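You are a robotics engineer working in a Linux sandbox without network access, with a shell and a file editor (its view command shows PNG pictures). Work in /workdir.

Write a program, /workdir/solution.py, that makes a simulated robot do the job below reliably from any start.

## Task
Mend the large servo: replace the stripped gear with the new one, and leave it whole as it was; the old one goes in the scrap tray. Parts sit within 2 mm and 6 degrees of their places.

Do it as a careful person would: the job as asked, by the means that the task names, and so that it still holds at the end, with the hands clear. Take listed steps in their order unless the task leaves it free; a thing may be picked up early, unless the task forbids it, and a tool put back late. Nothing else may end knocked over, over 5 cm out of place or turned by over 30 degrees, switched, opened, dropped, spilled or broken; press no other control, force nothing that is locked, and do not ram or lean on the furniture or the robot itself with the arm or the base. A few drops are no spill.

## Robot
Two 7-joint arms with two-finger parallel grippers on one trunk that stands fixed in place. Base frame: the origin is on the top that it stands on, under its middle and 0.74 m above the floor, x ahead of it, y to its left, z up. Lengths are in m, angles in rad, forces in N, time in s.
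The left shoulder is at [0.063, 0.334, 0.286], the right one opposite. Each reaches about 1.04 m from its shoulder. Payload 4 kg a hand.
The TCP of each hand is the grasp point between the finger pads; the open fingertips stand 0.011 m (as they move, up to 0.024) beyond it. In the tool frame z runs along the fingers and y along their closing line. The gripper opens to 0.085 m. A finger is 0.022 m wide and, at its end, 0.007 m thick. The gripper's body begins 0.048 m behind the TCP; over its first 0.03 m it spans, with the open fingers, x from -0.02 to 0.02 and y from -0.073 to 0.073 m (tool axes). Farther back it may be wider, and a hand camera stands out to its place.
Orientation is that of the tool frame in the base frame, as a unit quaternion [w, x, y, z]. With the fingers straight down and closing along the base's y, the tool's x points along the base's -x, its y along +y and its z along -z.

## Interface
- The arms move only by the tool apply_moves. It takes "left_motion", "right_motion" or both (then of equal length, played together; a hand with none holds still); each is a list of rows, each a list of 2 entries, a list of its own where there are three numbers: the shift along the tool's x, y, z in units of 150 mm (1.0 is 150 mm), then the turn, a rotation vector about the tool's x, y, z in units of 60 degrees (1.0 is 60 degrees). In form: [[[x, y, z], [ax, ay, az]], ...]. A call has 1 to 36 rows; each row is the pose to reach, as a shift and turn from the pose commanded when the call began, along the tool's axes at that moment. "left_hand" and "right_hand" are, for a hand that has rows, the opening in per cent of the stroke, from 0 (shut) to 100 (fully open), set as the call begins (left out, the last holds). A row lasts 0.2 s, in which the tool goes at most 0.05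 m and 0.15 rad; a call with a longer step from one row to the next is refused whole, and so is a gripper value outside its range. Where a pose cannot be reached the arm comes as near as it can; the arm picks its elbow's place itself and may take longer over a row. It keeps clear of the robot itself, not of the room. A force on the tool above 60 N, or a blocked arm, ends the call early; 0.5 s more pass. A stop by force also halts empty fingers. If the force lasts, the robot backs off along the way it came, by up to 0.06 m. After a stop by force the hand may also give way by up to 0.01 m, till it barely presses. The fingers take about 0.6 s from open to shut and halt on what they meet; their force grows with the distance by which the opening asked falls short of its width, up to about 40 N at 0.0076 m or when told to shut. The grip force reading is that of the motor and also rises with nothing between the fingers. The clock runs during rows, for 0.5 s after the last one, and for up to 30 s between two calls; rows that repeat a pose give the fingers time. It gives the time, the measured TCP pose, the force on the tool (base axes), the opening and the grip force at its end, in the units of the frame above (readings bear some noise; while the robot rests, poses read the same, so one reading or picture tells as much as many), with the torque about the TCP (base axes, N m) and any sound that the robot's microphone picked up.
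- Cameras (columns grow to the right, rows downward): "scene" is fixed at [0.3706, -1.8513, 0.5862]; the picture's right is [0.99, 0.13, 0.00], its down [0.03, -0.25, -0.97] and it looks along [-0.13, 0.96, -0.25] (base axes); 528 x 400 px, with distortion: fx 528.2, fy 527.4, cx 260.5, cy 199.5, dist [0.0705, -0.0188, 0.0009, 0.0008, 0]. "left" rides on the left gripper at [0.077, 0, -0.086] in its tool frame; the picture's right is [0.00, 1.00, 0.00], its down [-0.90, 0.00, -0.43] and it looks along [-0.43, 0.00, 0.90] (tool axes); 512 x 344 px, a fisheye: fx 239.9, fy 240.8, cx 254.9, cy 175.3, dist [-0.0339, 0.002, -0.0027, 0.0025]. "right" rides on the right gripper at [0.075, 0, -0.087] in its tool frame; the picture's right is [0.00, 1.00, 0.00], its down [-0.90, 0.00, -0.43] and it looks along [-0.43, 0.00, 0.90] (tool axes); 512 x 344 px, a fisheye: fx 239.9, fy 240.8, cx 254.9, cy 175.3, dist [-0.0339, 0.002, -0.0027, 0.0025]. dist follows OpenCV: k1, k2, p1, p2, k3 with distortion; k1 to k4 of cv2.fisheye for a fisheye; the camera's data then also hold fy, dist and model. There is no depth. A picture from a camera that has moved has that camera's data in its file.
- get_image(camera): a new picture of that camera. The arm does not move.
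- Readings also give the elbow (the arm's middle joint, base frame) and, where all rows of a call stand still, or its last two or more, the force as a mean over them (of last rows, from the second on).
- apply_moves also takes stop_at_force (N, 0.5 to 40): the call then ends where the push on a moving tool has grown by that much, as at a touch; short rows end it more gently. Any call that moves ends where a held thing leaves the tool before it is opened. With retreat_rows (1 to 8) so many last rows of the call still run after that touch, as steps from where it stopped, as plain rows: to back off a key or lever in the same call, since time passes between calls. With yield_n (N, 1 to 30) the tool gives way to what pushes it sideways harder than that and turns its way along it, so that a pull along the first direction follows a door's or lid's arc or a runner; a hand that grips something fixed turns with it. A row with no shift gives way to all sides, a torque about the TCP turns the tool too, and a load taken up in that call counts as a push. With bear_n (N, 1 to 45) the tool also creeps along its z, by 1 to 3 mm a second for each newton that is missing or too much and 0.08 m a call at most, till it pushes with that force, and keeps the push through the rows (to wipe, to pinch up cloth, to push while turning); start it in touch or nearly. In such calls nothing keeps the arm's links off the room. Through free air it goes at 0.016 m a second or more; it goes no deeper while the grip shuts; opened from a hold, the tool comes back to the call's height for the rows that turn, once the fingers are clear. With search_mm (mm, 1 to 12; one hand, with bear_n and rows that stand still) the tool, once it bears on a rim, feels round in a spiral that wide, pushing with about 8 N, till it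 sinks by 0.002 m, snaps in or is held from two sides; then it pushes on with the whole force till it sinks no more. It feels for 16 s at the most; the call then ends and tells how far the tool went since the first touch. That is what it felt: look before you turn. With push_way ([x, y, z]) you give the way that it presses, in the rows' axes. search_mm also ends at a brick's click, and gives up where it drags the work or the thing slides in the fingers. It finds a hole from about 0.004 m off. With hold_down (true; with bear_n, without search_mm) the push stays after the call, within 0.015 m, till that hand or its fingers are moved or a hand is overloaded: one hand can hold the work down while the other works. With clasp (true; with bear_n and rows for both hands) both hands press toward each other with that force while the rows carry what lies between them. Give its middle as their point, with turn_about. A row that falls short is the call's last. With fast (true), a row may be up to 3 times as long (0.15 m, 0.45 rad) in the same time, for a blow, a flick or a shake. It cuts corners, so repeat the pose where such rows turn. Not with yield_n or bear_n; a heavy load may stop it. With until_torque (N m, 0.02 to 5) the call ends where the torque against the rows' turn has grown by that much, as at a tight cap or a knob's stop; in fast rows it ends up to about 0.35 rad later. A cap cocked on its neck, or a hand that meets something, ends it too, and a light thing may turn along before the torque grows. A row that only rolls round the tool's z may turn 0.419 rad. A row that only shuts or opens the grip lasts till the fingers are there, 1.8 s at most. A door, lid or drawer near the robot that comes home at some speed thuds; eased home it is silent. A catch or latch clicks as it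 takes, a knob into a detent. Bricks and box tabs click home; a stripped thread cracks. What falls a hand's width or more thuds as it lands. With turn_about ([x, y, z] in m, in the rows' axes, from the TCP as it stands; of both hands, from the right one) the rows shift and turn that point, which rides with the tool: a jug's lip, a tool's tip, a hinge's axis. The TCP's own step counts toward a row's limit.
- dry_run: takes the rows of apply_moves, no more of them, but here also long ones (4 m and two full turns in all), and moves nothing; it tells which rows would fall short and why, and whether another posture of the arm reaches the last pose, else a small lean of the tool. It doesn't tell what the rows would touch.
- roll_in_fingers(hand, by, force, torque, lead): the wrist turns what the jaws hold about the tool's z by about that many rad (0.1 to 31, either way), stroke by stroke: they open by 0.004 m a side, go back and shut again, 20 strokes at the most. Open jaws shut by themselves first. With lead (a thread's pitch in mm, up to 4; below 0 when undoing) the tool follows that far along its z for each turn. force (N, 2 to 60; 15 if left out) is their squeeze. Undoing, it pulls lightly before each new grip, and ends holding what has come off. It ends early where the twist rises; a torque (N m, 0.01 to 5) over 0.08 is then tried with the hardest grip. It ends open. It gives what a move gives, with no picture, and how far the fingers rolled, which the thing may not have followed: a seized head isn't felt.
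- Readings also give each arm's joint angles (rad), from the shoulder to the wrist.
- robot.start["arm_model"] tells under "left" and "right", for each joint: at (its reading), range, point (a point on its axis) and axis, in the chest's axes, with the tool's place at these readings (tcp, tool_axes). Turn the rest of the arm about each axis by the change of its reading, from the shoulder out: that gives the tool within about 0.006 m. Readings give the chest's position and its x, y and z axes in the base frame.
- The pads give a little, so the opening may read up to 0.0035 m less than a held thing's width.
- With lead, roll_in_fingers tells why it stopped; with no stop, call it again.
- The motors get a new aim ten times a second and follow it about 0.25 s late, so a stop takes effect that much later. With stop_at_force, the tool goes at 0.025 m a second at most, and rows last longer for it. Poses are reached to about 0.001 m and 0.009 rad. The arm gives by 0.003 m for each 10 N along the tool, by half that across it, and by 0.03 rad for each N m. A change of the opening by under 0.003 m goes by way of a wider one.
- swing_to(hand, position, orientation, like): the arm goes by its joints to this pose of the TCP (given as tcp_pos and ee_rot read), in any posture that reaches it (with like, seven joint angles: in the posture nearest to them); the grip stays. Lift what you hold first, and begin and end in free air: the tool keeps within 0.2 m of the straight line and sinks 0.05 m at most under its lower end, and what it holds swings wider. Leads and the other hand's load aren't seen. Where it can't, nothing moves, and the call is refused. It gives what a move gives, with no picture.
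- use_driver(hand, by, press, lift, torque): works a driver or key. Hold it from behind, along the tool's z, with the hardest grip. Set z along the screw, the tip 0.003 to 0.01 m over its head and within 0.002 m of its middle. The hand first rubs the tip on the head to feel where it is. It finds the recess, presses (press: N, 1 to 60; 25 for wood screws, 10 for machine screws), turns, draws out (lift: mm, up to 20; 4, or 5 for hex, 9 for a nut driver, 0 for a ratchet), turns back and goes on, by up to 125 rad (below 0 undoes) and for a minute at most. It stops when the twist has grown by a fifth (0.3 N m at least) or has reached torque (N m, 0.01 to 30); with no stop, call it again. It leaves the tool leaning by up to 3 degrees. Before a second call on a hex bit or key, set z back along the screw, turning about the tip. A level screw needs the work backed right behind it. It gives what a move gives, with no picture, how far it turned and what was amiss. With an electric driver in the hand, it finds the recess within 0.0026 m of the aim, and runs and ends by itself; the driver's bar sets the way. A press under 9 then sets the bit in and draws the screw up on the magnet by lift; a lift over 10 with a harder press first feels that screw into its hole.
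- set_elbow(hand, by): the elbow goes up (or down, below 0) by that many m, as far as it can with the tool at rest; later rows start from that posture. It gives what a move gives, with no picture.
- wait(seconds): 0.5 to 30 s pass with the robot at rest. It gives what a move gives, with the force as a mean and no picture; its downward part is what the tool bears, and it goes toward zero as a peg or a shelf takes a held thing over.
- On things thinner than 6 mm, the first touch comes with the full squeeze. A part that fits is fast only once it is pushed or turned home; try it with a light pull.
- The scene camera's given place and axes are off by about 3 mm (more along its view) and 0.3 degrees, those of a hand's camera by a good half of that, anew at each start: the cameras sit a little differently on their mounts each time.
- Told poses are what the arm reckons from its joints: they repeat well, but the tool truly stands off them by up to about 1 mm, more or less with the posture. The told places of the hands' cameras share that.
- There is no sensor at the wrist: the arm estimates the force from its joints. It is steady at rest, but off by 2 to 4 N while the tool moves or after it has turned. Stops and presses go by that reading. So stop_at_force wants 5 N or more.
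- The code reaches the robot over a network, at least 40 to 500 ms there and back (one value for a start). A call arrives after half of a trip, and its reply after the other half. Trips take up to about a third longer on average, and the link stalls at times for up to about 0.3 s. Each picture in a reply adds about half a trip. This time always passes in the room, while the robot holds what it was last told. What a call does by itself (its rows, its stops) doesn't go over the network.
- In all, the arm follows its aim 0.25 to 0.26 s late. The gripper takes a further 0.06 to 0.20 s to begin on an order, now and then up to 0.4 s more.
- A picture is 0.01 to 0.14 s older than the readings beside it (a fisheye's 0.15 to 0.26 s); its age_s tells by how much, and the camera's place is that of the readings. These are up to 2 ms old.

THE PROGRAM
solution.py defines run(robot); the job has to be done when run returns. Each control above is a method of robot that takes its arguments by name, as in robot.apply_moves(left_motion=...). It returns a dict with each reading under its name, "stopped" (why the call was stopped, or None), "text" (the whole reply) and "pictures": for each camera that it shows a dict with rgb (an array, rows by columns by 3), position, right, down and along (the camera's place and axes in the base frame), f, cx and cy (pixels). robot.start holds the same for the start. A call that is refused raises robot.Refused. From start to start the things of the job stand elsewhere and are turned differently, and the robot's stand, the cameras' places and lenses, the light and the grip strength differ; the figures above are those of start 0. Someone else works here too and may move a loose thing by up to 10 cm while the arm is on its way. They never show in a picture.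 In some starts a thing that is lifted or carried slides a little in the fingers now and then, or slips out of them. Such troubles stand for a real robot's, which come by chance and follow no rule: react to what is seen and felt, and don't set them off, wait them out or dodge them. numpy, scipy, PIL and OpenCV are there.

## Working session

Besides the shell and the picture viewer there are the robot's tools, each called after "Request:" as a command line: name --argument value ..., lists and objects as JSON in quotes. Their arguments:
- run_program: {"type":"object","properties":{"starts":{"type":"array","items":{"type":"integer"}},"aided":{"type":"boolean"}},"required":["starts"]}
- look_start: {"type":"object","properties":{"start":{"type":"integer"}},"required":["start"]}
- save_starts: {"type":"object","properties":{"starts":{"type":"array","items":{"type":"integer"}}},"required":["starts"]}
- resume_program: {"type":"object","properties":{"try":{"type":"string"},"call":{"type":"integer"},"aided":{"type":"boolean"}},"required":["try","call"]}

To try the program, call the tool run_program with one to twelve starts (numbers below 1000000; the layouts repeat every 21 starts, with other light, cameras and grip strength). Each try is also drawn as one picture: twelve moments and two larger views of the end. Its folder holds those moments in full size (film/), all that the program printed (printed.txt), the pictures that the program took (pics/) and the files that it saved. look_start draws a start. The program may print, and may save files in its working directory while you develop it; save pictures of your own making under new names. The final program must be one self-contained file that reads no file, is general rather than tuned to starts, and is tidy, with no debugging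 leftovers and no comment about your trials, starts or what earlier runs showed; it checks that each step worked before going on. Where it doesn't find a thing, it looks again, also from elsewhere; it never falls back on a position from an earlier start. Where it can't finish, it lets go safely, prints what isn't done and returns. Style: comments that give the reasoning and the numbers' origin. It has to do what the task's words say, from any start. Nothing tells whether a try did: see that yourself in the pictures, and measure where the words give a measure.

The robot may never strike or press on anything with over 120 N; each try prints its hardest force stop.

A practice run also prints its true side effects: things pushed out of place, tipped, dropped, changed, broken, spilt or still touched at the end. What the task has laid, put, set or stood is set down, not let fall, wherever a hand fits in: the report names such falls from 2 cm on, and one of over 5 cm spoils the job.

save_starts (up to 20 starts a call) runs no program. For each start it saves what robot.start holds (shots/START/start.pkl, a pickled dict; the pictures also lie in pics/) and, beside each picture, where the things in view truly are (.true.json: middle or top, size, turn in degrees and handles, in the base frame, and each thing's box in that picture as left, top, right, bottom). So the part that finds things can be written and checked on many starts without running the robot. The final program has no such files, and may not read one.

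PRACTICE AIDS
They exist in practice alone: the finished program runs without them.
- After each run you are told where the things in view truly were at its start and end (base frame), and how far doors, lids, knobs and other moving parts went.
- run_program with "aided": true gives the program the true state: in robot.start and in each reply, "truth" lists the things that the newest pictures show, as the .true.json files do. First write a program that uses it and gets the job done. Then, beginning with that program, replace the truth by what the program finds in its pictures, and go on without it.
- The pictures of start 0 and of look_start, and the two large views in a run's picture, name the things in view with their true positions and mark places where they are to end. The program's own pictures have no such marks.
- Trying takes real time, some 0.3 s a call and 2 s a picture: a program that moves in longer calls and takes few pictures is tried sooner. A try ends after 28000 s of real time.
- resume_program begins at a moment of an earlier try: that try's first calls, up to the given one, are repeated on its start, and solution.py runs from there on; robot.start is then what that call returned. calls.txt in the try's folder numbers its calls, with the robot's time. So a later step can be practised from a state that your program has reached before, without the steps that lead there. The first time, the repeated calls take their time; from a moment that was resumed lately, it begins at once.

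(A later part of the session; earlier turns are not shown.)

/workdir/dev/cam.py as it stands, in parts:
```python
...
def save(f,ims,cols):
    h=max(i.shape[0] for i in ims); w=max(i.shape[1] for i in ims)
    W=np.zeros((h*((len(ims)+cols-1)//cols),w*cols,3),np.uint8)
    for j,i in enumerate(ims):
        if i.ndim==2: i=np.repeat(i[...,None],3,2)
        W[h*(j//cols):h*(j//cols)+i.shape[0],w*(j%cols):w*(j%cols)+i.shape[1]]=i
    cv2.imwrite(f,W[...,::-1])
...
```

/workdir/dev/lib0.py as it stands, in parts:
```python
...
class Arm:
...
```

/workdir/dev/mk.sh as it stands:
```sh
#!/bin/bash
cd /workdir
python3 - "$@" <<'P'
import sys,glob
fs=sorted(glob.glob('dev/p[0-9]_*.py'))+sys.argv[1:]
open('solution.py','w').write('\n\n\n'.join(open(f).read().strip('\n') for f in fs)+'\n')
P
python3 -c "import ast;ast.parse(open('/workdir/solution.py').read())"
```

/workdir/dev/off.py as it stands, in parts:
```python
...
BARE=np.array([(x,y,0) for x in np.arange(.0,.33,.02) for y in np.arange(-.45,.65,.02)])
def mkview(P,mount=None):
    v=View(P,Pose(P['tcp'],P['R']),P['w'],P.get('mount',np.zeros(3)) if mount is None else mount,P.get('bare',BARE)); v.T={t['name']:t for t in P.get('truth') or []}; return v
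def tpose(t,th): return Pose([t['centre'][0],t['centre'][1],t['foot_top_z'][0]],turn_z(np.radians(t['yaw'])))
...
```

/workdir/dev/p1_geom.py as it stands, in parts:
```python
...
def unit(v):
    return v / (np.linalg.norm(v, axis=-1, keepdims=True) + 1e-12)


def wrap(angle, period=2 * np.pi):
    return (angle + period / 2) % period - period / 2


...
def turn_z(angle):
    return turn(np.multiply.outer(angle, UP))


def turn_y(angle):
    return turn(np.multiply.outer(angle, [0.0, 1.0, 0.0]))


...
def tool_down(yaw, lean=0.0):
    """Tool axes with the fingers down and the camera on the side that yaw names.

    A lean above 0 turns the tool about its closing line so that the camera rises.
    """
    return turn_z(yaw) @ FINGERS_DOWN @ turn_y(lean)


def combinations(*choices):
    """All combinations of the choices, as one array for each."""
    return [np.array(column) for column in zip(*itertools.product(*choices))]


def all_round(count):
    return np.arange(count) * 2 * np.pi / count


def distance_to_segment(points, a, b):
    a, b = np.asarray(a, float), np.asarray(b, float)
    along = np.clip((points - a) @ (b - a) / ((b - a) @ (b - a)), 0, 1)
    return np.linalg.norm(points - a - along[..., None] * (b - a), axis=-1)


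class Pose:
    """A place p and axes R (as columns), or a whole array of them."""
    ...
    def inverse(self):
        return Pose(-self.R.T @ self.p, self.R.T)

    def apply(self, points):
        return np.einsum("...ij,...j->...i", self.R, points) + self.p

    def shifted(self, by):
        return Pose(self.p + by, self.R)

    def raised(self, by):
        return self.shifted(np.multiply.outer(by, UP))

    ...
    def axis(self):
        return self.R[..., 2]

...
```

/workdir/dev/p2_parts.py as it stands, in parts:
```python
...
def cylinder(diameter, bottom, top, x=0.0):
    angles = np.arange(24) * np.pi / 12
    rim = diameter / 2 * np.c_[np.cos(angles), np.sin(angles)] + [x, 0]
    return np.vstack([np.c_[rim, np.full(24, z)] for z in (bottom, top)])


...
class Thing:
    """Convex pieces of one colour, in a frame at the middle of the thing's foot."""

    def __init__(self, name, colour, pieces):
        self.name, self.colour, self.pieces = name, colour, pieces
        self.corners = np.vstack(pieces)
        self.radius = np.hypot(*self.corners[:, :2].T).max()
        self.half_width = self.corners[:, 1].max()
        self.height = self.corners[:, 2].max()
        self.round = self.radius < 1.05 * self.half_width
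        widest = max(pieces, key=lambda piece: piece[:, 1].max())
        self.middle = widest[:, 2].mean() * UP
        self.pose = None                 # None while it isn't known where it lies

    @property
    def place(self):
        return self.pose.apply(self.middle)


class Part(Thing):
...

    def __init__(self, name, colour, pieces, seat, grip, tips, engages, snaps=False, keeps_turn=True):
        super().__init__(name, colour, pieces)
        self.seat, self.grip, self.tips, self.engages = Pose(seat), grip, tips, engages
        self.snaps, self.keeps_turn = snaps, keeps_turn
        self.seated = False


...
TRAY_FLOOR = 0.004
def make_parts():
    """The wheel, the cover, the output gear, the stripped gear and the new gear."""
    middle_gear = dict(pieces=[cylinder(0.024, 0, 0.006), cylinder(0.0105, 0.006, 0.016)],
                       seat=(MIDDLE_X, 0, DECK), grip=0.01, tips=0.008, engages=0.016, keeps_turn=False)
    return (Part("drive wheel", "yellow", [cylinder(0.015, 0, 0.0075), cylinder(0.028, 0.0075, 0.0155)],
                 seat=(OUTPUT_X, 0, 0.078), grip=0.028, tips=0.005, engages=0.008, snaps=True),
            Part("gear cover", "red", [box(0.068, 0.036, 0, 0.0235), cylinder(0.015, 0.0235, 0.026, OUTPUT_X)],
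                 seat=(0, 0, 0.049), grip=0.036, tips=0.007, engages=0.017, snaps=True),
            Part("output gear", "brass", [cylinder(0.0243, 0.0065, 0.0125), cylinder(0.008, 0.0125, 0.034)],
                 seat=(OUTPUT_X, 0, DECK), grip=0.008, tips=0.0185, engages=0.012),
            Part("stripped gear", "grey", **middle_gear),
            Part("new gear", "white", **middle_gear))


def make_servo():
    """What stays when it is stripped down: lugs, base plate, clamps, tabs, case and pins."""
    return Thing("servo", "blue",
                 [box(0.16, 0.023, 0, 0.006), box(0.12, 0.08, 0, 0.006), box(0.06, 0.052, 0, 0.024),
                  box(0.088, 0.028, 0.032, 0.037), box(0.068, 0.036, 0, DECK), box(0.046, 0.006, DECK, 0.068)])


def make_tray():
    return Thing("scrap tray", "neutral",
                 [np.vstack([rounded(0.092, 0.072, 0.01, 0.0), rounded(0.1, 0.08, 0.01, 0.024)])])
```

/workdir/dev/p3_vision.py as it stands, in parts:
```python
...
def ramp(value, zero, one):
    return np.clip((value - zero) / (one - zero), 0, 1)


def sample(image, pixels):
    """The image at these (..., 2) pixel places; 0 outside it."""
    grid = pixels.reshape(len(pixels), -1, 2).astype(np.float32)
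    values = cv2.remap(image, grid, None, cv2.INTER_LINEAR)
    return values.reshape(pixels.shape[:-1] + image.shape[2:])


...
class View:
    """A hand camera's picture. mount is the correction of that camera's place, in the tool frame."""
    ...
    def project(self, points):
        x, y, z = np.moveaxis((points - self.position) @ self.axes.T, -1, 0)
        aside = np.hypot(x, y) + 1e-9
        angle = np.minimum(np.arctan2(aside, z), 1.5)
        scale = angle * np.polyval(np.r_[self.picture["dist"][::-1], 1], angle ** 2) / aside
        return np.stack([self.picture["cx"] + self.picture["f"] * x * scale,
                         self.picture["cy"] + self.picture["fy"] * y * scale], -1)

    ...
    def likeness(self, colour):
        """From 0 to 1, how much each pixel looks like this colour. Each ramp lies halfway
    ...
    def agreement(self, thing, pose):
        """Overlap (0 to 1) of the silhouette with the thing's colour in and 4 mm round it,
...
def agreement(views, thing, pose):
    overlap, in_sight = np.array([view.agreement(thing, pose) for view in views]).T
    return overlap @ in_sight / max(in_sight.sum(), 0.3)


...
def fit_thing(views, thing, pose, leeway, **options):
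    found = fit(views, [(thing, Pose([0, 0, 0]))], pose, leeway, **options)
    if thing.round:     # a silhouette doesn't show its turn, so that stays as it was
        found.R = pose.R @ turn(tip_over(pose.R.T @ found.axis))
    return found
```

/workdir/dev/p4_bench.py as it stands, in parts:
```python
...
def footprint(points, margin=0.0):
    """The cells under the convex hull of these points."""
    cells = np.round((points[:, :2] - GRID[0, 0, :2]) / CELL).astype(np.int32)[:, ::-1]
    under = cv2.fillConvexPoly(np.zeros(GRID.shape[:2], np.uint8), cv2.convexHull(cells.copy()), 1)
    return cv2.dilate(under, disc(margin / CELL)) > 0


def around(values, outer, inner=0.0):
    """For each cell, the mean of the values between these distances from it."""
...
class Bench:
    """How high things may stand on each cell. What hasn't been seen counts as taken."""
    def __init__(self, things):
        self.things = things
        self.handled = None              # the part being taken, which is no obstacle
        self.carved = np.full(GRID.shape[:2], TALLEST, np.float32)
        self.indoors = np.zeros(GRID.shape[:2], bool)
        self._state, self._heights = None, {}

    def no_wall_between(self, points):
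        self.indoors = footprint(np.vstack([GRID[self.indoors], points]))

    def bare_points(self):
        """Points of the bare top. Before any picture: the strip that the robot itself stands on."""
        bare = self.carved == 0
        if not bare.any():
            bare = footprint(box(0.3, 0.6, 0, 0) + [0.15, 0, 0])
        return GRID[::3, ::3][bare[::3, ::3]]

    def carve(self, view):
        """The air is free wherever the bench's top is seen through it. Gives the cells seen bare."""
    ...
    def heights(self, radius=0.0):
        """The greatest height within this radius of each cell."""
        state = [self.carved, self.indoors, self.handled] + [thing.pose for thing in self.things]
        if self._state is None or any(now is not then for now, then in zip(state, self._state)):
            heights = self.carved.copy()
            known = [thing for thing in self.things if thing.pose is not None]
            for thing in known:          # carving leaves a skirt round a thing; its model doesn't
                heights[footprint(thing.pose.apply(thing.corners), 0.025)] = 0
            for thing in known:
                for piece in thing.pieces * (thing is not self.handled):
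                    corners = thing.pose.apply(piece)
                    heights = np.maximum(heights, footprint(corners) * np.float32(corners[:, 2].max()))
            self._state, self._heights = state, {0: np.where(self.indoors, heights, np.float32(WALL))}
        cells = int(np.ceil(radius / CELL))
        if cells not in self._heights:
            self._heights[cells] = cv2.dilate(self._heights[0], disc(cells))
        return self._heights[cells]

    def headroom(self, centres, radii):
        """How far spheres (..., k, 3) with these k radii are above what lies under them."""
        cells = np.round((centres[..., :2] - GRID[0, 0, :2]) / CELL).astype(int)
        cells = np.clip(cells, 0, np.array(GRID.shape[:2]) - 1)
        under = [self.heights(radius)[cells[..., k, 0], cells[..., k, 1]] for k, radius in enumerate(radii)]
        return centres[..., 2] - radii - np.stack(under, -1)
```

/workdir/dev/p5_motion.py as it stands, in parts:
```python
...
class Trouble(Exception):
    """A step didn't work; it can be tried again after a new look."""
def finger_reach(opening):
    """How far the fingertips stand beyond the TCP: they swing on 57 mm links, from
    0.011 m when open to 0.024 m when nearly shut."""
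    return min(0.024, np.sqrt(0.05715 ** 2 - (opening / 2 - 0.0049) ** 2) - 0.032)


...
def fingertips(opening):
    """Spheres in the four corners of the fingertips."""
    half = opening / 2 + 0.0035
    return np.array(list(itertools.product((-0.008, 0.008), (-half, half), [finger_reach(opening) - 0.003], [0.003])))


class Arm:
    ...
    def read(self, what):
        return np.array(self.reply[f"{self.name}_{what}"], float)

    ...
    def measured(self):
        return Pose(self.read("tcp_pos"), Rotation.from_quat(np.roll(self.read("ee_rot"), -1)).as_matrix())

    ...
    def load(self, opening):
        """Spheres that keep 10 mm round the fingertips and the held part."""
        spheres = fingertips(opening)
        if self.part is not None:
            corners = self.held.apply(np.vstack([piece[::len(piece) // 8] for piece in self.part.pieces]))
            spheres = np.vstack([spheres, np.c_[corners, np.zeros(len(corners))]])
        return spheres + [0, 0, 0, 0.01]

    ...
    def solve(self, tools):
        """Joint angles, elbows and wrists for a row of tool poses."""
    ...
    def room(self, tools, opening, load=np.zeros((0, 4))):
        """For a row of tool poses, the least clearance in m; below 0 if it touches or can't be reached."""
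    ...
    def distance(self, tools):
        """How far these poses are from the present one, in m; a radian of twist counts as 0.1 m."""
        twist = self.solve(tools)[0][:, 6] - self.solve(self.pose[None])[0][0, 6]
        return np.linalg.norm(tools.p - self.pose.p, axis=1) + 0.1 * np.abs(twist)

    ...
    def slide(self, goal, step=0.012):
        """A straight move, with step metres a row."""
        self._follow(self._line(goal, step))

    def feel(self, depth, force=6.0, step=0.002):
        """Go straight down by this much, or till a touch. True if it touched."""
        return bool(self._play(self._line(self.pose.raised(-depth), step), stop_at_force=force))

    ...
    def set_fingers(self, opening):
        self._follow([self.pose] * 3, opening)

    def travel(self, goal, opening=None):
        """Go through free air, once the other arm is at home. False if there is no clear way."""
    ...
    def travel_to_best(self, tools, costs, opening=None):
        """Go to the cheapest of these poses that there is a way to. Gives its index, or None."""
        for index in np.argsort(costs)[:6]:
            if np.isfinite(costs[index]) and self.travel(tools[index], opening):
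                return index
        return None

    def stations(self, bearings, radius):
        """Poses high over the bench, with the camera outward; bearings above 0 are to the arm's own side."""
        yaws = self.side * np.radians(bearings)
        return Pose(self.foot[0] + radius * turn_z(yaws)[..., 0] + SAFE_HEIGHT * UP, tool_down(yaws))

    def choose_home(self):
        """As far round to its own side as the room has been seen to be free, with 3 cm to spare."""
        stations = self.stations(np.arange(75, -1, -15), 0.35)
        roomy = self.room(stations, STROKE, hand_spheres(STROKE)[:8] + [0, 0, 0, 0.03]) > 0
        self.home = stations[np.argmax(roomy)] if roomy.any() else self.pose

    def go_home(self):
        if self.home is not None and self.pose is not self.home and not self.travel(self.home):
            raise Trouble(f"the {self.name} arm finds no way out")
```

```bash
cd /workdir && cat > dev/p6_scout.py <<'E'
# ======================================================================
# Finding things
# ======================================================================

def presence(views, colour, level):
    """For each cell, how much of this colour the views show at this height over it; near views count most."""
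    total, weights = 0.0, 1.0
    for view in views:
        points = GRID + level * UP
        pixels = view.project(points)
        weight = sample(view.seen, pixels) / ((points - view.position) ** 2).sum(2) ** 1.5
        total, weights = total + weight * sample(view.likeness(colour), pixels), weights + weight
    return total / weights


def peaks(score, least, count=3):
    """The places of the highest local maxima."""
    found = (score == ndimage.maximum_filter(score, 9)) & (score > least)
    return GRID[found][np.argsort(-score[found])[:count]]


def resting(thing, spot, R):
    """The thing turned like this, with its middle over the spot and its lowest point at the spot's height."""
    return Pose(spot - (R @ thing.middle) * [1, 1, 0] - (thing.corners @ R[2]).min() * UP, R)


def lowest(thing, pose):
    return pose.apply(thing.corners)[:, 2].min()


class Scout:
    """Takes the pictures, keeps the map up to date and finds the things."""

    def __init__(self, robot, bench, arms):
        self.robot, self.bench, self.arms = robot, bench, arms
        self.views, self.bare = [], []   # the newest views, and the cells that each showed bare

    def look(self, arm):
        picture = self.robot.get_image(camera=arm.name)["pictures"][arm.name]
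        view = View(picture, arm.measured, arm.width, arm.mount, self.bench.bare_points(),
                    TRUNK + [arm.foot, arm.other.foot])
        self.views, self.bare = self.views[-7:] + [view], self.bare[-7:] + [self.bench.carve(view)]
        return view

    def survey(self):
        """Both hands look at the bench from high up, and find out where they can wait."""
        # No wall stands in the robot, or between its arms and where its hands are.
        for arm in self.arms:
            self.bench.no_wall_between(arm.foot[0] + cylinder(0.28, 0, 0))
            self.bench.no_wall_between(arm.stations(0, 0.3).p + cylinder(0.24, 0, 0))
            self.bench.no_wall_between(arm.pose.p + cylinder(0.22, 0, 0))
        # The arm on whose side both hands stand has to make way first.
        order = sorted(self.arms, key=lambda arm: -arm.side * (arm.pose.p[1] + arm.other.pose.p[1]))
        for arm in order:
            arm.travel(arm.stations(0, 0.3), STROKE)
        for arm in order:
            self.look(arm)
        for arm in order:
            arm.choose_home()
        for arm in order:
            if arm.travel(arm.stations(-60, 0.28)):
                self.look(arm)

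    def look_at(self, arm, point, earlier=()):
        """A close view of the point, from another side than the earlier ones. None if there is none."""
        yaw, lean, away, aside = combinations(all_round(12), (0, -0.25, 0.25), (0.085, 0.13, 0.2, 0.3),
                                              ((0, 0), (0.06, 0), (0, 0.07), (0, -0.07)))
        axes = tool_down(yaw, lean)
        tools = Pose(point - Pose(0 * UP, axes).apply(np.c_[aside, away]), axes)
        sights = unit(tools.apply(CAMERA_IN_TOOL) - point)
        rays = point + sights[:, None] * np.linspace(0.02, 0.12, 6)[:, None]
        hidden = self.bench.headroom(rays, np.full(6, 0.005)) < 0
        for a, b, radius in TRUNK:
            hidden |= distance_to_segment(rays, a, b) < radius + 0.01
        cost = 12 * away + 3 * np.abs(lean) + 12 * np.hypot(*aside.T) + 0.7 * hidden.sum(1) + 2 * arm.distance(tools)
        for view in earlier:
            apart = np.linalg.norm(sights - unit(view.position - point), axis=1)
            cost += 2 * ramp(apart, 0.6, 0) + 2 * ramp(np.abs(wrap(yaw - view.tool.yaw)), np.pi / 2, 0)
        opening = STROKE if arm.part is None else None
        cost[arm.room(tools, STROKE, arm.load(opening or arm.width)) < 0.005] = np.inf
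        return None if arm.travel_to_best(tools, cost, opening) is None else self.look(arm)

    def look_round(self, point, count):
        """So many close views of the point, by the first arm that gets there."""
        views = []
        for arm in self.arms:
            while len(views) < count and (view := self.look_at(arm, point, views)):
                views.append(view)
        return views

    def search(self, name, near, score, inspect):
        """Inspect the places that score best, and look from ever farther off till one passes."""
        lookouts = GRID[::30, ::30][self.bench.indoors[::30, ::30]]
        lookouts = list(lookouts[np.argsort(np.linalg.norm(lookouts - near, axis=1))[:10]])
        views, tried = self.views, []
        while True:
            # Pictures of the parts on the leaflet have no bench round them.
            on_bench = ramp(around(self.bench.carved == 0, 0.1), 0.08, 0.25)
            for spot in peaks(score(views) * on_bench, 0.25):
                if sum(np.linalg.norm(spot - other) < 0.02 for other in tried) < 1 + (len(lookouts) < 5):
                    if inspect(spot):
                        return
                    tried.append(spot)
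            if not lookouts:
                raise Trouble(f"the {name} is nowhere to be seen")
            self.look_round(lookouts.pop(0) + 0.1 * UP, 1)
            views = self.views[-2:]

    def best_fit(self, views, thing, guesses, leeway, doubt=lambda pose: 0.0):
        """Fit the most promising guesses. Gives the best pose and its agreement with the views."""
        guesses = sorted(guesses, key=lambda pose: doubt(pose) - agreement(views, thing, pose))[:8]
        poses = [fit_thing(views, thing, pose, leeway) for pose in guesses]
        best = max(poses, key=lambda pose: agreement(views, thing, pose) - doubt(pose))
        return best, agreement(views, thing, best)

    def find_servo(self, servo, cover, wheel):
        """A red box with blue round it, and a yellow wheel that tells its ends apart."""
        members = [(cover, cover.seat), (wheel, wheel.seat)]

        def score(views):
            red = around(presence(views, "red", 0.065), 0.025)
            return 2 * red * ramp(around(presence(views, "blue", 0.005), 0.06), 0.02, 0.12)

        def inspect(spot):
            self.arms.sort(key=lambda arm: abs(np.linalg.norm(spot - arm.foot[0]) - 0.45))
            views = self.look_round(spot + 0.065 * UP, 2)
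            if len(views) < 2:
                return False
            poses = [fit(views, members, Pose(spot, turn_z(yaw)), ON_A_LEVEL, 0.015) for yaw in all_round(8)]
            scores = [min(agreement(views, part, pose * seat) for part, seat in members) for pose in poses]
            if max(scores) > 0.45:
                servo.pose = poses[np.argmax(scores)]
            return servo.pose is not None

        self.search(servo.name, np.array([0.2, 0.0, 0.0]), score, inspect)

    def calibrate(self, arm, servo, cover, wheel):
        """Seen from three sides, the servo shows both where it is and how the camera really sits."""
        point = servo.pose.p + 0.065 * UP
        views = [view for view in self.views
                 if view.mount is arm.mount and np.linalg.norm(view.tool.p - point) < 0.12]
        while len(views) < 3 and (view := self.look_at(arm, point, views)):
            views.append(view)
        if len(views) < 2:
            raise Trouble("the servo can't be seen from near")
        servo.pose = fit(views, [(cover, cover.seat), (wheel, wheel.seat)], servo.pose, ON_A_LEVEL, mount=arm.mount)

    def find_tray(self, tray, near):
        def score(views):
            steel = presence(views, tray.colour, 0.012)
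            return around(steel, 0.035) - 1.5 * around(steel, 0.085, 0.07)

        def inspect(spot):
            views = self.look_round(spot + 0.06 * UP, 2)
            if len(views) < 2:
                return False
            pose, match = self.best_fit(views, tray, [Pose(spot, turn_z(yaw / 2)) for yaw in all_round(8)], ON_A_LEVEL)
            tray.pose = pose if match > 0.7 else None
            return tray.pose is not None

        tray.pose = None
        self.search(tray.name, near, score, inspect)

    def find_part(self, part, near):
        """Find a loose part, however it lies."""
        def score(views):
            like = presence(views, part.colour, part.middle[2] + 0.003)
            for other in self.bench.things:
                if other.pose is not None and isinstance(other, Part) and not other.seated:
                    like[footprint(other.pose.apply(other.corners), 0.005)] = 0
            return around(like, 0.8 * part.half_width) - 1.5 * around(like, part.radius + 0.02, part.radius + 0.008)

        def inspect(spot):
            views = self.look_round(spot + 0.01 * UP, 3)
            close = np.linalg.norm(GRID - spot, axis=2) < 0.04
            spots = peaks(score(views) * close, 0.15, 1) if len(views) > 1 else []
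            if len(spots):
                part.pose = self.how_it_lies(views, part, spots[0])
            return part.pose is not None

        part.pose = None
        self.search(part.name, near, score, inspect)

    def how_it_lies(self, views, part, spot):
        if part.round:
            turns = [turn_z(yaw) @ turn_y(tilt) for yaw in all_round(6) for tilt in (0.7, 1.57, 2.1)]
            turns += [np.eye(3), turn_y(np.pi)]
        else:
            turns = [turn_z(yaw / 4) @ R for yaw in all_round(3) for R in Rotation.create_group("O").as_matrix()]
        rim = np.abs(np.linalg.norm(GRID - spot, axis=2) - part.radius - 0.01) < CELL
        alone = ramp(np.any(self.bare[-len(views):], 0)[rim].mean(), 0.6, 0.85)

        def doubt(pose):
            """From above, upright and upside down look much alike; but nothing sinks into the
            bench, and with bare bench all round it, it has nothing else to lie on."""
            height = lowest(part, pose)
            return 0.01 * pose.tilt + 0.2 * ramp(height, -0.002, -0.008) + 0.2 * alone * ramp(height, 0.002, 0.008)

        pose, match = self.best_fit(views, part, [resting(part, spot, R) for R in turns], ANY_WAY, doubt)
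        # A free fit is good to about 7 degrees and 3 mm, so within 0.2 rad and 5 mm it stands on the bench.
        if pose.tilt < 0.2 and pose.p[2] < 0.005:
            pose = fit_thing(views, part, resting(part, pose.p * [1, 1, 0], turn_z(pose.yaw)), ON_A_LEVEL)
        return pose if match > 0.55 else None

    def confirm(self, view, thing, least=0.65):
        """Check that the thing still lies where it is believed to, and refine that."""
        pose = fit_thing([view], thing, thing.pose, ON_A_LEVEL, reach=0.006)
        if agreement([view], thing, pose) < least:
            return False
        thing.pose = pose
        return True
E
cat > dev/p7_job.py <<'E'
# ======================================================================
# The job
# ======================================================================

CLEARANCE = 0.02         # the fingers come down this much wider than what they take


def pinch(spot, yaws, leans):
    """Tool poses that have the end of the pads over the spot, and their lowest corner at its height.

    The pads (22 mm wide) touch 4 mm from their end, and the more they lean the nearer to their low corner.
    """
    aside = -0.007 * np.clip(leans / 0.6, -1, 1)
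    rise = (0.011 - np.abs(aside)) * np.abs(np.sin(leans)) + 0.004 * np.cos(leans)
    touch = np.c_[aside, 0 * aside, np.full(len(aside), finger_reach(0.02) - 0.004)]
    return (Pose(spot, tool_down(yaws, leans)) * Pose(-touch)).raised(rise)


def upright_grasps(part):
    """Tool poses, in the part's frame, that hold it as it goes on the servo."""
    yaws, leans = combinations(all_round(24 if part.round else 2), (0, 0.17, -0.17, 0.35, -0.35))
    return pinch(part.tips * UP, yaws, leans)


class Job:
    def __init__(self, robot):
        self.servo, self.tray = make_servo(), make_tray()
        self.wheel, self.cover, self.output, self.stripped, self.new = self.parts = make_parts()
        self.bench = Bench([self.servo, self.tray, *self.parts])
        left, right = self.arms = [Arm(robot, name, self.bench) for name in ("left", "right")]
        left.other, right.other = right, left
        self.scout = Scout(robot, self.bench, self.arms)
        self.last_seen = {}

    @property
    def main(self):
        """The arm that does all work on the servo; the other one only fetches and carries."""
        return self.arms[0]

    def seat(self, part):
        return self.servo.pose * part.seat

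    # ---- getting ready

    def prepare(self):
        scout = self.scout
        scout.survey()
        overview = list(scout.views)
        scout.find_servo(self.servo, self.cover, self.wheel)
        efforts = {arm: sum(self.seat_effort(arm, part, self.seat(part) * upright_grasps(part)).min()
                            for part in self.parts[:4]) for arm in self.arms}
        # Changing the arm costs new pictures, so the other one has to be clearly better.
        if efforts[self.main.other] + 2 < efforts[self.main]:
            self.arms.reverse()
        if not np.isfinite(efforts[self.main]):
            raise Trouble("neither arm can work on the servo")
        for part in self.parts[:4]:
            part.pose, part.seated = self.seat(part), True
        scout.calibrate(self.main, self.servo, self.cover, self.wheel)
        for part in self.parts[:4]:
            part.pose = self.seat(part)
        overview += scout.views[-2:]
        scout.views = list(overview)
        scout.find_tray(self.tray, self.servo.pose.p)
        scout.views = list(overview)
        scout.find_part(self.new, self.servo.pose.p)

    # ---- choosing grasps

    def seat_effort(self, arm, part, tools):
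        effort = arm.effort(tools, part.grip + CLEARANCE, on_servo=True)
        if not part.keeps_turn:
            # The middle gear has the motor's pinion on one side and a pin on the other:
            # the fingers fit in only across the servo, within 15 degrees.
            effort[np.abs(tools.R[:, :, 1] @ self.servo.pose.R[:, 0]) > 0.27] = np.inf
        return effort

    def grasps_to_move(self, arm, part):
        """Any way to get hold of it: grasps in its frame, their efforts, and the width held."""
        if part.pose.tilt < 0.9:
            grasps = upright_grasps(part)
            tools = part.pose * grasps
            effort = self.seat_effort(arm, part, tools) if part.seated else arm.effort(tools, part.grip + CLEARANCE)
            if part.seated or np.isfinite(effort).any():
                return grasps, effort + 2 * (np.pi - grasps.tilt), part.grip
        # It has toppled: close along a level line across its axis, so that a lean of the hand rights it.
        if part.round:
            across = np.cross(part.pose.axis, UP)
            yaws = np.arctan2(across[1], across[0]) + np.pi / 2 + all_round(2 if np.linalg.norm(across) > 0.2 else 12)
            width = 2 * part.radius
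        else:
            side = int(abs(part.pose.R[2, 1]) < 0.5)
            yaws = np.arctan2(part.pose.R[1, side], part.pose.R[0, side]) + np.pi / 2 + all_round(2)
            width = 2 * part.corners[:, side].max()
        yaws, leans = combinations(yaws, np.linspace(-0.75, 1.2, 14))
        floor = max(part.place[2] - 0.006, lowest(part, part.pose) + 0.002, 0.002)
        tools = pinch(np.r_[part.place[:2], floor], yaws, leans)
        grasps = part.pose.inverse() * tools
        righting = np.arctan2(grasps.R[:, 2, 0], -grasps.R[:, 2, 2])
        return grasps, arm.effort(tools, width + CLEARANCE) + 4 * (righting - 0.2) ** 2 + 2 * leans ** 2, width

    def grasps_to_mount(self, part):
        """Grasps with which the main arm can both take it and seat it, and their efforts."""
        grasps = upright_grasps(part)
        at_seat = np.min([self.seat_effort(self.main, part, seat * grasps) for seat in self.seats(part)], 0)
        return grasps, self.main.effort(part.pose * grasps, part.grip + CLEARANCE) + 2 * at_seat, part.grip

    def seats(self, part):
        return self.seat(part) * Pose(0 * UP, turn_z(all_round(1 if part.keeps_turn else 24)))

    # ---- taking and putting

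    def locate(self, part):
        self.bench.handled = part
        if part.pose is None:
            self.scout.find_part(part, self.last_seen.get(part, self.servo.pose.p))

    def lose(self, part, near):
        part.pose, part.seated, self.last_seen[part] = None, False, near * [1, 1, 0]

    def pick(self, arm, part, grasps, efforts, width):
        opening = min(width + CLEARANCE, STROKE)
        hovers = (part.pose * grasps).raised(LIFT)
        index = arm.travel_to_best(hovers, efforts + 2 * arm.distance(hovers), opening)
        if index is None:
            raise Trouble(f"there is no clear way to the {part.name}")
        view = self.scout.look(arm)
        if not part.seated and not self.scout.confirm(view, part):
            self.lose(part, part.place)
            self.scout.views = [view]
            raise Trouble(f"the {part.name} is no longer where it was")
        tool = part.pose * grasps[index]
        arm.slide(tool.raised(0.03))
        arm.feel(0.03, force=10, step=0.005)
        if arm.measured.p[2] > tool.p[2] + 0.003:
            raise Trouble(f"the fingers met something on their way to the {part.name}")
        arm.set_fingers(0)
        # The pads give, so the opening may read up to 3.5 mm less.
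        if not width - 0.004 < arm.width < width + 0.003:
            found = arm.width
            arm.set_fingers(opening)
            if not part.seated:
                self.lose(part, part.place)
            raise Trouble(f"the fingers shut to {1000 * found:.1f} mm, which isn't the {part.name}")
        arm.part, arm.held, arm.sounds = part, arm.measured.inverse() * part.pose, ""
        arm.held = arm.held.shifted([0, -arm.held.apply(part.middle)[1], 0])     # the fingers centre it
        seated = part.seated
        self.lose(part, part.place)
        if seated and part.snaps:
            # The shaft comes along for 5 mm, till its gear meets the cover. A jerk there would
            # loosen the cover too, so this is done at 4 mm/s.
            arm.slide(arm.pose.raised(0.011), 0.0008)
        arm.slide(tool.raised(LIFT), 0.005)

    def parking_spots(self, part, taker):
        """Places with room for the part and the fingers that were just seen bare and that this arm reaches."""
        bare = np.any(self.scout.bare[-3:], 0) & (self.bench.heights() == 0)
        clear = CELL * ndimage.distance_transform_edt(bare)[::4, ::4]
        spots, clear = GRID[::4, ::4][clear > part.radius + 0.012], clear[clear > part.radius + 0.012]
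        cost = 10 * np.linalg.norm(spots - self.servo.pose.p, axis=1) + 2 * ramp(clear - part.radius, 0.035, 0.012)
        best = np.argsort(cost)[:120]
        spots, cost = spots[best], cost[best]
        if len(spots):
            reach = [np.isfinite(taker.effort(Pose(spots + 0.03 * UP, tool_down(yaw)), STROKE)) for yaw in all_round(4)]
            cost += 10 * ramp(np.sum(reach, 0), 3, 0)
        best = np.argsort(cost)[:20]
        return spots[best], cost[best]

    def landings(self, arm, spots, costs):
        """Tool poses that set the held part down on one of the spots, as upright as can be, and their efforts."""
        part, held = arm.part, arm.held
        upright = np.arctan2(held.axis[0], -held.axis[2])
        leans = np.r_[upright, np.linspace(np.clip(upright, -0.75, 1.2), 0, 6), -0.2, 0.2, -0.4, 0.4]
        spot, yaw, lean = combinations(range(len(spots)), arm.pose.yaw + all_round(12), np.unique(leans.round(2)))
        axes = Pose(0 * UP, tool_down(yaw, lean))
        tips = fingertips(arm.width)
        bottom = np.minimum(axes[:, None].apply(held.apply(part.corners))[..., 2].min(1),
                            axes[:, None].apply(tips[:, :3])[..., 2].min(1) - 0.005)
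        tools = axes.shifted(spots[spot] - axes.apply(held.apply(part.middle)) * [1, 1, 0]).raised(-bottom)
        return tools, (arm.effort(tools, arm.width + CLEARANCE) + costs[spot] + 15 * np.abs(lean - upright)
                       + 2 * arm.distance(tools))

    def lay_down(self, arm, spots, costs, check=lambda: None):
        """Set the held part down by touch. False if none of the spots can be reached."""
        if not len(spots):
            return False
        tools, efforts = self.landings(arm, spots, costs)
        index = arm.travel_to_best(tools.raised(LIFT), efforts)
        if index is None:
            return False
        check()
        if not arm.feel(LIFT - 0.012, force=10, step=0.005):
            arm.feel(0.018)
        if abs(arm.measured.p[2] - tools[index].p[2]) > 0.01:
            raise Trouble(f"the {arm.part.name} met something above its place")
        self.let_go(arm)
        return True

    def let_go(self, arm):
        part, arm.part = arm.part, None
        pose = arm.measured * arm.held
        floor = lowest(part, pose)
        part.pose = resting(part, np.r_[pose.apply(part.middle)[:2], floor * (floor > 0.02)], turn_z(pose.yaw))
        arm.set_fingers(min(arm.width + CLEARANCE, STROKE))
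        arm.slide(arm.pose.raised(LIFT))
        self.bench.handled = None

    def park(self, arm, taker):
        if not self.lay_down(arm, *self.parking_spots(arm.part, taker)):
            raise Trouble(f"there is no free place for the {arm.part.name}")

    def take(self, part, arms):
        """Pick the part up with the first of these arms that can."""
        for arm in arms:
            grasps, efforts, width = self.grasps_to_move(arm, part)
            if np.isfinite(efforts).any():
                self.pick(arm, part, grasps, efforts, width)
                return arm
        raise Trouble(f"neither hand can get at the {part.name}")

    # ---- the steps; each gives True once it is done, and is called again till then

    def lay_ready(self, part):
        """Have the part stand on the bench, where the main arm can take it to its seat."""
        self.locate(part)
        standing = not part.seated and part.pose.tilt < 0.01 and abs(part.pose.p[2]) < 0.001
        if standing and np.isfinite(self.grasps_to_mount(part)[1]).any():
            return True
        self.park(self.take(part, self.arms), self.main)
        return False

    def scrap(self, part):
        self.locate(part)
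        arm = self.take(part, self.arms)
        offsets = np.array([(x, y, TRAY_FLOOR) for x in (0, -0.018, 0.018) for y in (0, -0.008, 0.008)])

        def check():
            if not self.scout.confirm(self.scout.look(arm), self.tray):
                raise Trouble("the tray is no longer where it was")

        if self.lay_down(arm, self.tray.pose.apply(offsets), 100 * np.hypot(*offsets[:, :2].T), check):
            return True
        self.park(arm, arm.other)
        return False

    def mount(self, part):
        if not self.lay_ready(part):
            return False
        arm = self.main
        self.pick(arm, part, *self.grasps_to_mount(part))
        seats = self.seats(part)
        tools = seats * arm.held.inverse()
        index = arm.travel_to_best(tools.raised(LIFT), self.seat_effort(arm, part, tools) + 2 * arm.distance(tools))
        if index is None:
            raise Trouble("there is no clear way to the servo")
        self.scout.look(arm)
        self.insert(arm, part, tools[index])
        self.let_go(arm)
        part.pose, part.seated = self.seat(part), True
        return True

    def insert(self, arm, part, goal):
        def home():
            deep = arm.measured.p[2] - goal.p[2] < 0.0015
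            return deep and (not part.snaps or "snap" in arm.sounds)

        def down():
            arm.feel(arm.pose.p[2] - goal.p[2] + 0.004)

        arm.sounds = ""
        above = goal.raised(part.engages + 0.004)
        arm.slide(above, 0.006)
        # The arm stops up to 1 mm off its aim, and reads that well.
        aim = above.shifted((above.p - arm.measured.p) * [1, 1, 0])
        arm.slide(aim)
        for _ in range(4):
            down()
            if home():
                return
            arm.search()
            if home():
                return
            arm.slide(aim.raised(arm.measured.p[2] + 0.001 - aim.p[2]), 0.002)
        raise Trouble(f"the {part.name} doesn't go home")

    def recover(self):
        for arm in self.arms:
            if arm.pose.p[2] < 0.13:
                arm.slide(arm.pose.raised(LIFT), 0.005)
            if arm.part is not None:
                self.scout.look(arm)
                self.park(arm, arm)

    def persist(self, step, part):
        for _ in range(6):
            try:
                if step(part):
                    return
            except Trouble as trouble:
                print(f"Trying again: {trouble}.")
                self.recover()
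        raise Trouble(f"gave up on the {part.name}")

    def mend(self):
        self.prepare()
        for part in (self.wheel, self.cover, self.output):
            self.persist(self.lay_ready, part)
        self.persist(self.scrap, self.stripped)
        for part in (self.new, self.output, self.cover, self.wheel):
            self.persist(self.mount, part)
        self.scout.look(self.main)
        self.main.go_home()


def run(robot):
    try:
        Job(robot).mend()
        print("Done.")
    except Trouble as trouble:
        print(f"Not done: {trouble}.")
E
python3 - <<'E'
def sub(f,a,b):
    s=open(f).read(); assert a in s,(f,a); open(f,'w').write(s.replace(a,b))
f='/workdir/dev/p2_parts.py'
sub(f,'''    """Convex pieces of one colour, in a frame at the middle of the thing's foot."""

    def __init__(self, name, colour, pieces):
        self.name, self.colour, self.pieces = name, colour, pieces
        self.corners = np.vstack(pieces)''','''    """Convex pieces of one colour (and maybe a hub of another), in a frame at the middle of its foot."""

    def __init__(self, name, colour, pieces, hub=np.zeros((0, 3))):
        self.name, self.colour, self.pieces = name, colour, pieces
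        self.corners = np.vstack(pieces + [hub])''')
sub(f,'''snaps=False, keeps_turn=True):
        super().__init__(name, colour, pieces)''','''snaps=False, keeps_turn=True, **hub):
        super().__init__(name, colour, pieces, **hub)''')
sub(f,'''[cylinder(0.0243, 0.0065, 0.0125), cylinder(0.008, 0.0125, 0.034)],
                 seat''','''[cylinder(0.0243, 0.0065, 0.0125), cylinder(0.008, 0.0125, 0.026),
                                          cylinder(0.0062, 0.026, 0.0335)],
                 hub=cylinder(0.011, 0, 0.0065), seat''')
sub('/workdir/dev/off.py',"P.get('bare',BARE))","P.get('bare',BARE),TRUNK+[((.06,s*.33,0),(.06,s*.33,.286),.05) for s in (1,-1)])")
E
cat > dev/x_debug.py <<'E'
import pickle as _pk, time as _tm, traceback as _tb, sys as _sys
_run=run
def run(robot):
    np.set_printoptions(precision=1,suppress=True,linewidth=250)
    F=open('log.txt','w'); V=[]; S=dict(n=0,truth={},t=0)
    def log(*a): print(f"[{S['n']} {S['t']:.0f}s]",*a,file=F,flush=True)
    globals()['log']=log
    class R:
        Refused=robot.Refused; start=robot.start
        def __getattr__(s,k):
            def call(**kw):
                o=getattr(robot,k)(**kw); S['n']+=1; S['t']=o.get('time',S['t'])
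                if k=='get_image': S['truth']={t['name']:t for t in o.get('truth') or []}; S['raw']=o.get('truth')
                return o
            return call
    def mm(p): return None if p is None else f"{p.p*1000} yaw {np.degrees(p.yaw):.1f} tilt {np.degrees(p.tilt):.1f}"
    def tru(n):
        t=S['truth'].get(n); return t and f"TRUE {t['centre']} z {t['foot_top_z']} yaw {t['yaw']} tilt {t['tilt']}"
    def hook(c,name,after=None,before=None):
        f=getattr(c,name)
        def g(s,*a,**k):
            if before: before(s,*a,**k)
            r=f(s,*a,**k)
            if after: after(r,s,*a,**k)
            return r
        setattr(c,name,g)
    def play(r,s,poses,opening=None,**o):
        fr=_sys._getframe(2); names=[]
        while fr and len(names)<3:
            if fr.f_code.co_name not in('g','_follow','travel_to_best'): names.append(fr.f_code.co_name)
            fr=fr.f_back
        e=np.linalg.norm(s.solve(s.measured[None])[1][0]-s.read('elbow'))
        ex=[t[:70] for t in s.reply['text'].split('\n') if t.startswith(('heard','the ','stopped'))]
        log('   ',s.name[0],'<'.join(names),len(poses),mm(s.measured),'err',(s.measured.p-s.pose.p)*1000,'F',s.read('wrist_force'),f'w {s.width*1000:.1f} elb {e*1000:.0f}',*ex)
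    hook(Arm,'_play',play)
    hook(Trouble,'__init__',before=lambda s,*a: log('TROUBLE',*a, '|', J[0].main.reply['stopped'] if J else ''))
    J=[]; hook(Job,'__init__',lambda r,s,*a: J.append(s))
    def look(v,s,arm):
        P=dict(v.picture); P.update(tcp=v.tool.p,R=v.tool.R,w=arm.width,arm=arm.name,truth=S.get('raw'),mount=arm.mount,call=S['n'],part=arm.part and arm.part.name,held=arm.part and (arm.held.p,arm.held.R),
            poses={t.name:(t.pose.p,t.pose.R) for t in s.bench.things if t.pose is not None}); V.append(P)
        log('  look',len(V)-1,arm.name,*( ['holding',mm(arm.measured*arm.held),tru(arm.part.name)] if arm.part else []))
    hook(Scout,'look',look)
    hook(Scout,'best_fit',lambda r,s,v,t,*a,**k: log('  best_fit',t.name,mm(r[0]),f'match {r[1]:.2f}',tru(t.name)))
    hook(Scout,'confirm',lambda r,s,v,t,*a,**k: log('  confirm',t.name,r,mm(t.pose),f'match {agreement([v],t,t.pose):.2f}',tru(t.name)))
    hook(Scout,'find_servo',lambda r,s,t,*a: log('servo',mm(t.pose),tru('gear cover')))
    hook(Scout,'calibrate',lambda r,s,arm,t,*a: log('calibrated',arm.name,arm.mount*1000,mm(t.pose),tru('gear cover')))
    hook(Scout,'find_part',lambda r,s,t,*a,**k: log('found',t.name,mm(t.pose),tru(t.name)))
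    hook(Job,'persist',before=lambda s,f,*p: log('STEP',f.__name__,*[q.name for q in p],f'cpu {_tm.process_time():.0f}'))
    hook(Job,'insert',before=lambda s,a,p,g,*r: log('  insert',p.name,mm(g)))
    try: globals().get('_test',_run)(R())
    except BaseException: log(_tb.format_exc()); print(_tb.format_exc()[-600:])
    finally:
        log('END',f'cpu {_tm.process_time():.0f}'); _pk.dump(V,open('views.pkl','wb'))
E
dev/mk.sh dev/x_debug.py
cat > /tmp/a.py <<'E'
exec(open('/workdir/dev/off.py').read())
import time
ims=[]
for s in (105,106,107,108,112,116,117,120):
    V=load(f'/workdir/runs/008_start{s}/views.pkl')[:4]
    b=Bench([]); t=time.time(); vs=[]
    for P in V:
        P['bare']=b.bare_points(); v=mkview(P); b.carve(v); vs.append(v)
    T={}; [T.update(v.T) for v in vs]
    on=ramp(around(b.carved == 0, 0.1), 0.08, 0.25)
    red = around(presence(vs, "red", 0.065), 0.025); s1=2*red*ramp(around(presence(vs,"blue",.005),.06),.02,.12)
    st=presence(vs,'neutral',.012); s2=around(st,.035)-1.5*around(st,.085,.07)
    l=presence(vs,'white',.006); s3=around(l,.8*.012)-1.5*around(l,.032,.02)
    print(s,round(time.time()-t,1))
    for n,sc in (('gear cover',s1),('scrap tray',s2),('new gear',s3)):
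        sc=sc*on
        print('  ',n,T.get(n,{}).get('centre'),[(p[:2].round(3).tolist(),round(float(sc[tuple(np.round((p[:2]-GRID[0,0,:2])/CELL).astype(int))]),2)) for p in peaks(sc,.2)])
    ims.append(cv2.resize(cv2.applyColorMap((np.clip(b.heights()/.3,0,1)*255).astype(np.uint8),cv2.COLORMAP_TURBO)[::-1,::-1,::-1],None,fx=1.5,fy=1.5))
save('/tmp/a.png',ims,2)
E
python3 /tmp/a.py
```

```text
105 0.7
   gear cover [0.123, -0.23, 0.062] [([0.13, -0.245], 1.7)]
   scrap tray [0.262, -0.112, 0.012] [([0.26, -0.11], 0.98), ([-0.025, -0.19], 0.58), ([-0.05, -0.275], 0.38)]
   new gear [0.071, -0.227, 0.012] [([0.125, 0.025], 0.56), ([-0.105, -0.43], 0.45), ([-0.08, 0.285], 0.4)]
106 0.6
   gear cover [0.177, 0.03, 0.062] [([0.185, 0.045], 1.51), ([0.45, 0.015], 0.63), ([0.445, -0.105], 0.54)]
   scrap tray [0.275, -0.013, 0.012] [([0.28, -0.02], 0.83), ([-0.065, 0.255], 0.43), ([-0.055, -0.07], 0.35)]
   new gear [0.161, 0.321, 0.008] [([0.165, 0.325], 0.95), ([-0.055, -0.285], 0.49), ([0.415, -0.135], 0.46)]
107 0.6
   gear cover [0.173, 0.52, 0.062] [([0.175, 0.51], 1.8)]
   scrap tray None [([0.085, 0.615], 0.73), ([-0.035, 0.5], 0.62), ([-0.06, 0.295], 0.43)]
   new gear [0.266, 0.554, 0.008] [([0.27, 0.555], 0.93), ([0.305, -0.075], 0.57), ([-0.1, 0.235], 0.51)]
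108 0.6
   gear cover [0.177, 0.03, 0.062] [([0.18, 0.05], 1.56), ([0.4, 0.135], 0.6), ([0.39, -0.005], 0.38)]
   scrap tray [0.067, -0.151, 0.012] [([0.065, -0.15], 0.93), ([-0.06, 0.255], 0.43), ([-0.07, -0.155], 0.4)]
   new gear [0.119, 0.22, 0.02] [([0.115, 0.225], 0.8), ([-0.06, -0.285], 0.6), ([0.565, 0.425], 0.53)]
112 0.6
   gear cover [0.177, 0.03, 0.062] [([0.18, 0.045], 1.58)]
   scrap tray [0.133, -0.146, 0.012] [([0.13, -0.145], 0.96), ([0.52, -0.255], 0.5), ([-0.06, 0.255], 0.48)]
   new gear [0.064, 0.237, 0.008] [([0.065, 0.24], 0.94), ([0.175, -0.04], 0.59), ([-0.06, -0.285], 0.58)]
116 0.6
   gear cover [0.177, 0.03, 0.062] [([0.185, 0.045], 1.52), ([0.39, 0.03], 0.53), ([0.39, -0.105], 0.37)]
   scrap tray [0.274, 0.076, 0.012] [([0.27, 0.08], 0.88), ([-0.065, 0.24], 0.49), ([-0.06, -0.07], 0.45)]
   new gear [0.124, 0.007, 0.011] [([-0.075, -0.295], 0.61), ([0.125, 0.005], 0.57), ([-0.055, -0.165], 0.51)]
117 0.6
   gear cover [0.127, 0.08, 0.062] [([0.13, 0.095], 1.6), ([0.32, 0.035], 0.33)]
   scrap tray [0.144, -0.131, 0.012] [([0.135, -0.13], 0.96), ([0.02, 0.48], 0.51), ([0.605, 0.685], 0.45)]
   new gear [0.056, 0.134, 0.014] [([0.05, 0.135], 0.7), ([0.61, 0.56], 0.64), ([0.605, 0.62], 0.57)]
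120 0.6
   gear cover [0.123, -0.23, 0.062] [([0.13, -0.24], 1.64), ([-0.105, -0.1], 1.11)]
   scrap tray [0.225, -0.061, 0.012] [([0.23, -0.055], 0.97), ([-0.085, -0.07], 0.55), ([-0.095, -0.16], 0.42)]
   new gear [0.221, -0.402, 0.008] [([0.225, -0.395], 0.95), ([0.125, -0.235], 0.57), ([-0.095, -0.29], 0.51)]
```

View /tmp/a.png

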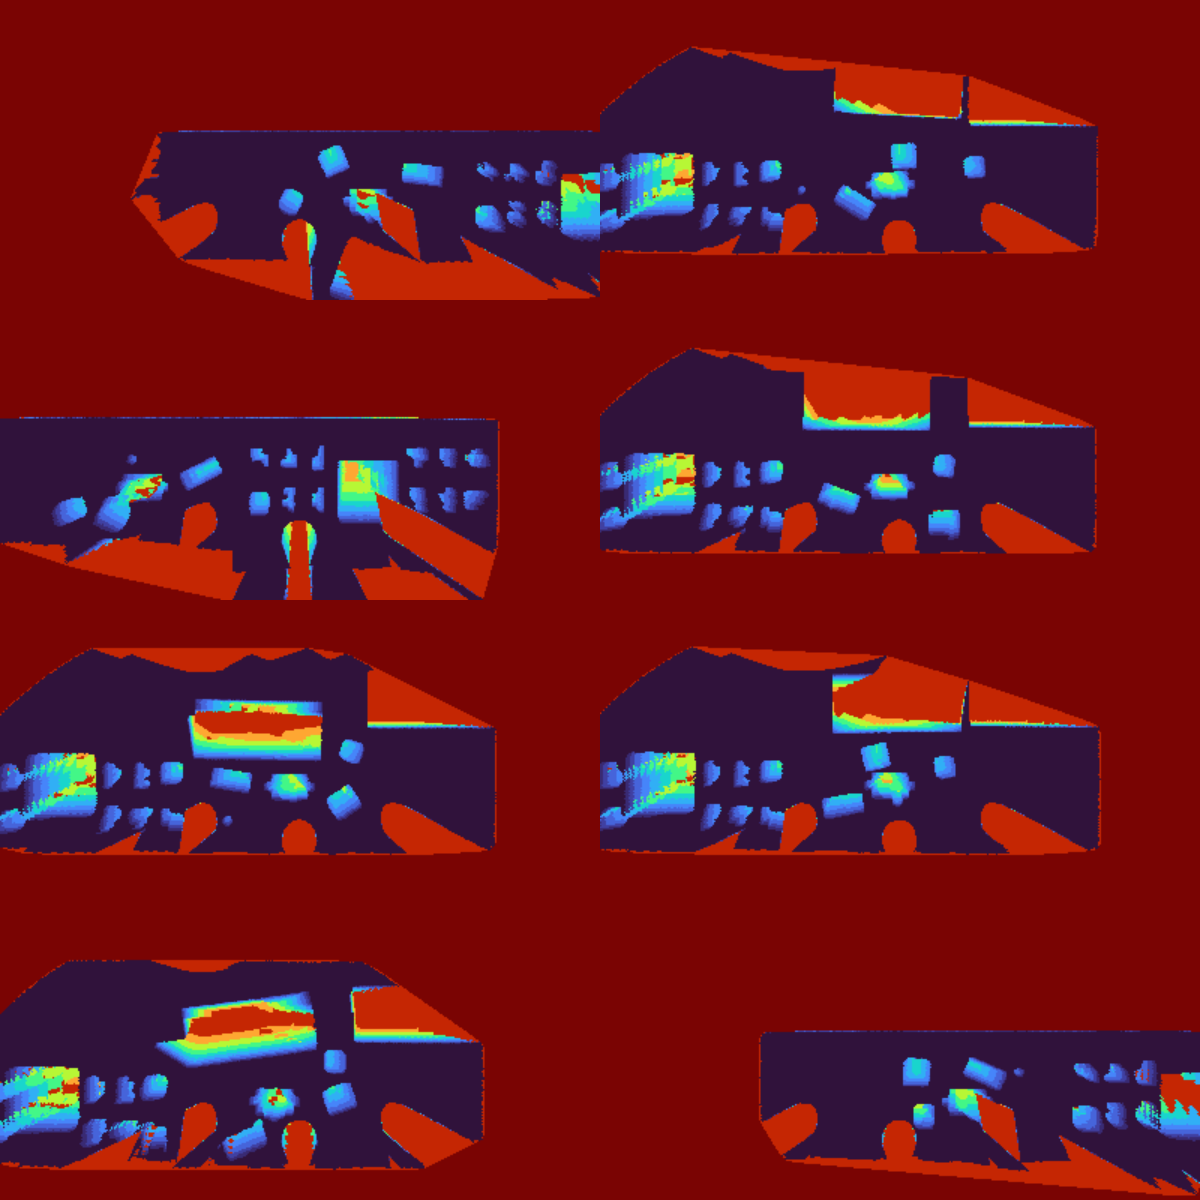

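```bash
cd /workdir && cat > dev/ed.py <<'E'
import glob
def sub(n,a,b):
    f=glob.glob(f'/workdir/dev/{n}*.py')[0]; s=open(f).read(); assert s.count(a)==1,(f,s.count(a),a); open(f,'w').write(s.replace(a,b))
def between(n,a,z,b):
    f=glob.glob(f'/workdir/dev/{n}*.py')[0]; s=open(f).read(); i=s.index(a); j=s.index(z,i) if z else len(s); open(f,'w').write(s[:i]+b+s[j:])
E
python3 - <<'E'
exec(open('/workdir/dev/ed.py').read())
sub('p4','''        self.handled = None ''','''        self.pillars = []                # where the robot stands; the arms keep clear of that by its model
        self.handled = None ''')
sub('p4','''            for thing in known:
                for piece''','''            for pillar in self.pillars:
                heights[footprint(pillar + cylinder(0.16, 0, 0))] = 0
            for thing in known:
                for piece''')
sub('p6','''        for arm in self.arms:
            self.bench.no_wall_between(arm.foot''','''        self.bench.pillars = [0 * UP] + [arm.foot[0] for arm in self.arms]
        for arm in self.arms:
            self.bench.no_wall_between(arm.foot''')
sub('p6','0.0, 1.0\n','0.0, 2.0\n')
sub('p6','''            # Pictures of the parts on the leaflet have no bench round them.
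            on_bench = ramp(around(self.bench.carved == 0, 0.1), 0.08, 0.25)
            for spot in peaks(score(views) * on_bench, 0.25):''','''            # The pictures of parts on the leaflet lie on something tall.
            likely = (ramp(around(self.bench.heights() < 0.13, 0.07), 0.3, 0.6)
                      * ramp(np.linalg.norm(GRID - near, axis=2), 1.5, 0.1))
            for spot in peaks(score(views) * likely, 0.25):''')
sub('p6','''            return 2 * red * ramp''','''            return 4 * red * ramp''')
sub('p6','ramp(around(self.bench.heights() < 0.13, 0.07), 0.3, 0.6)','ramp(around(self.bench.heights() < 0.13, 0.1), 0.3, 0.7)')
E
dev/mk.sh dev/x_debug.py
```

```text
(no output)
```

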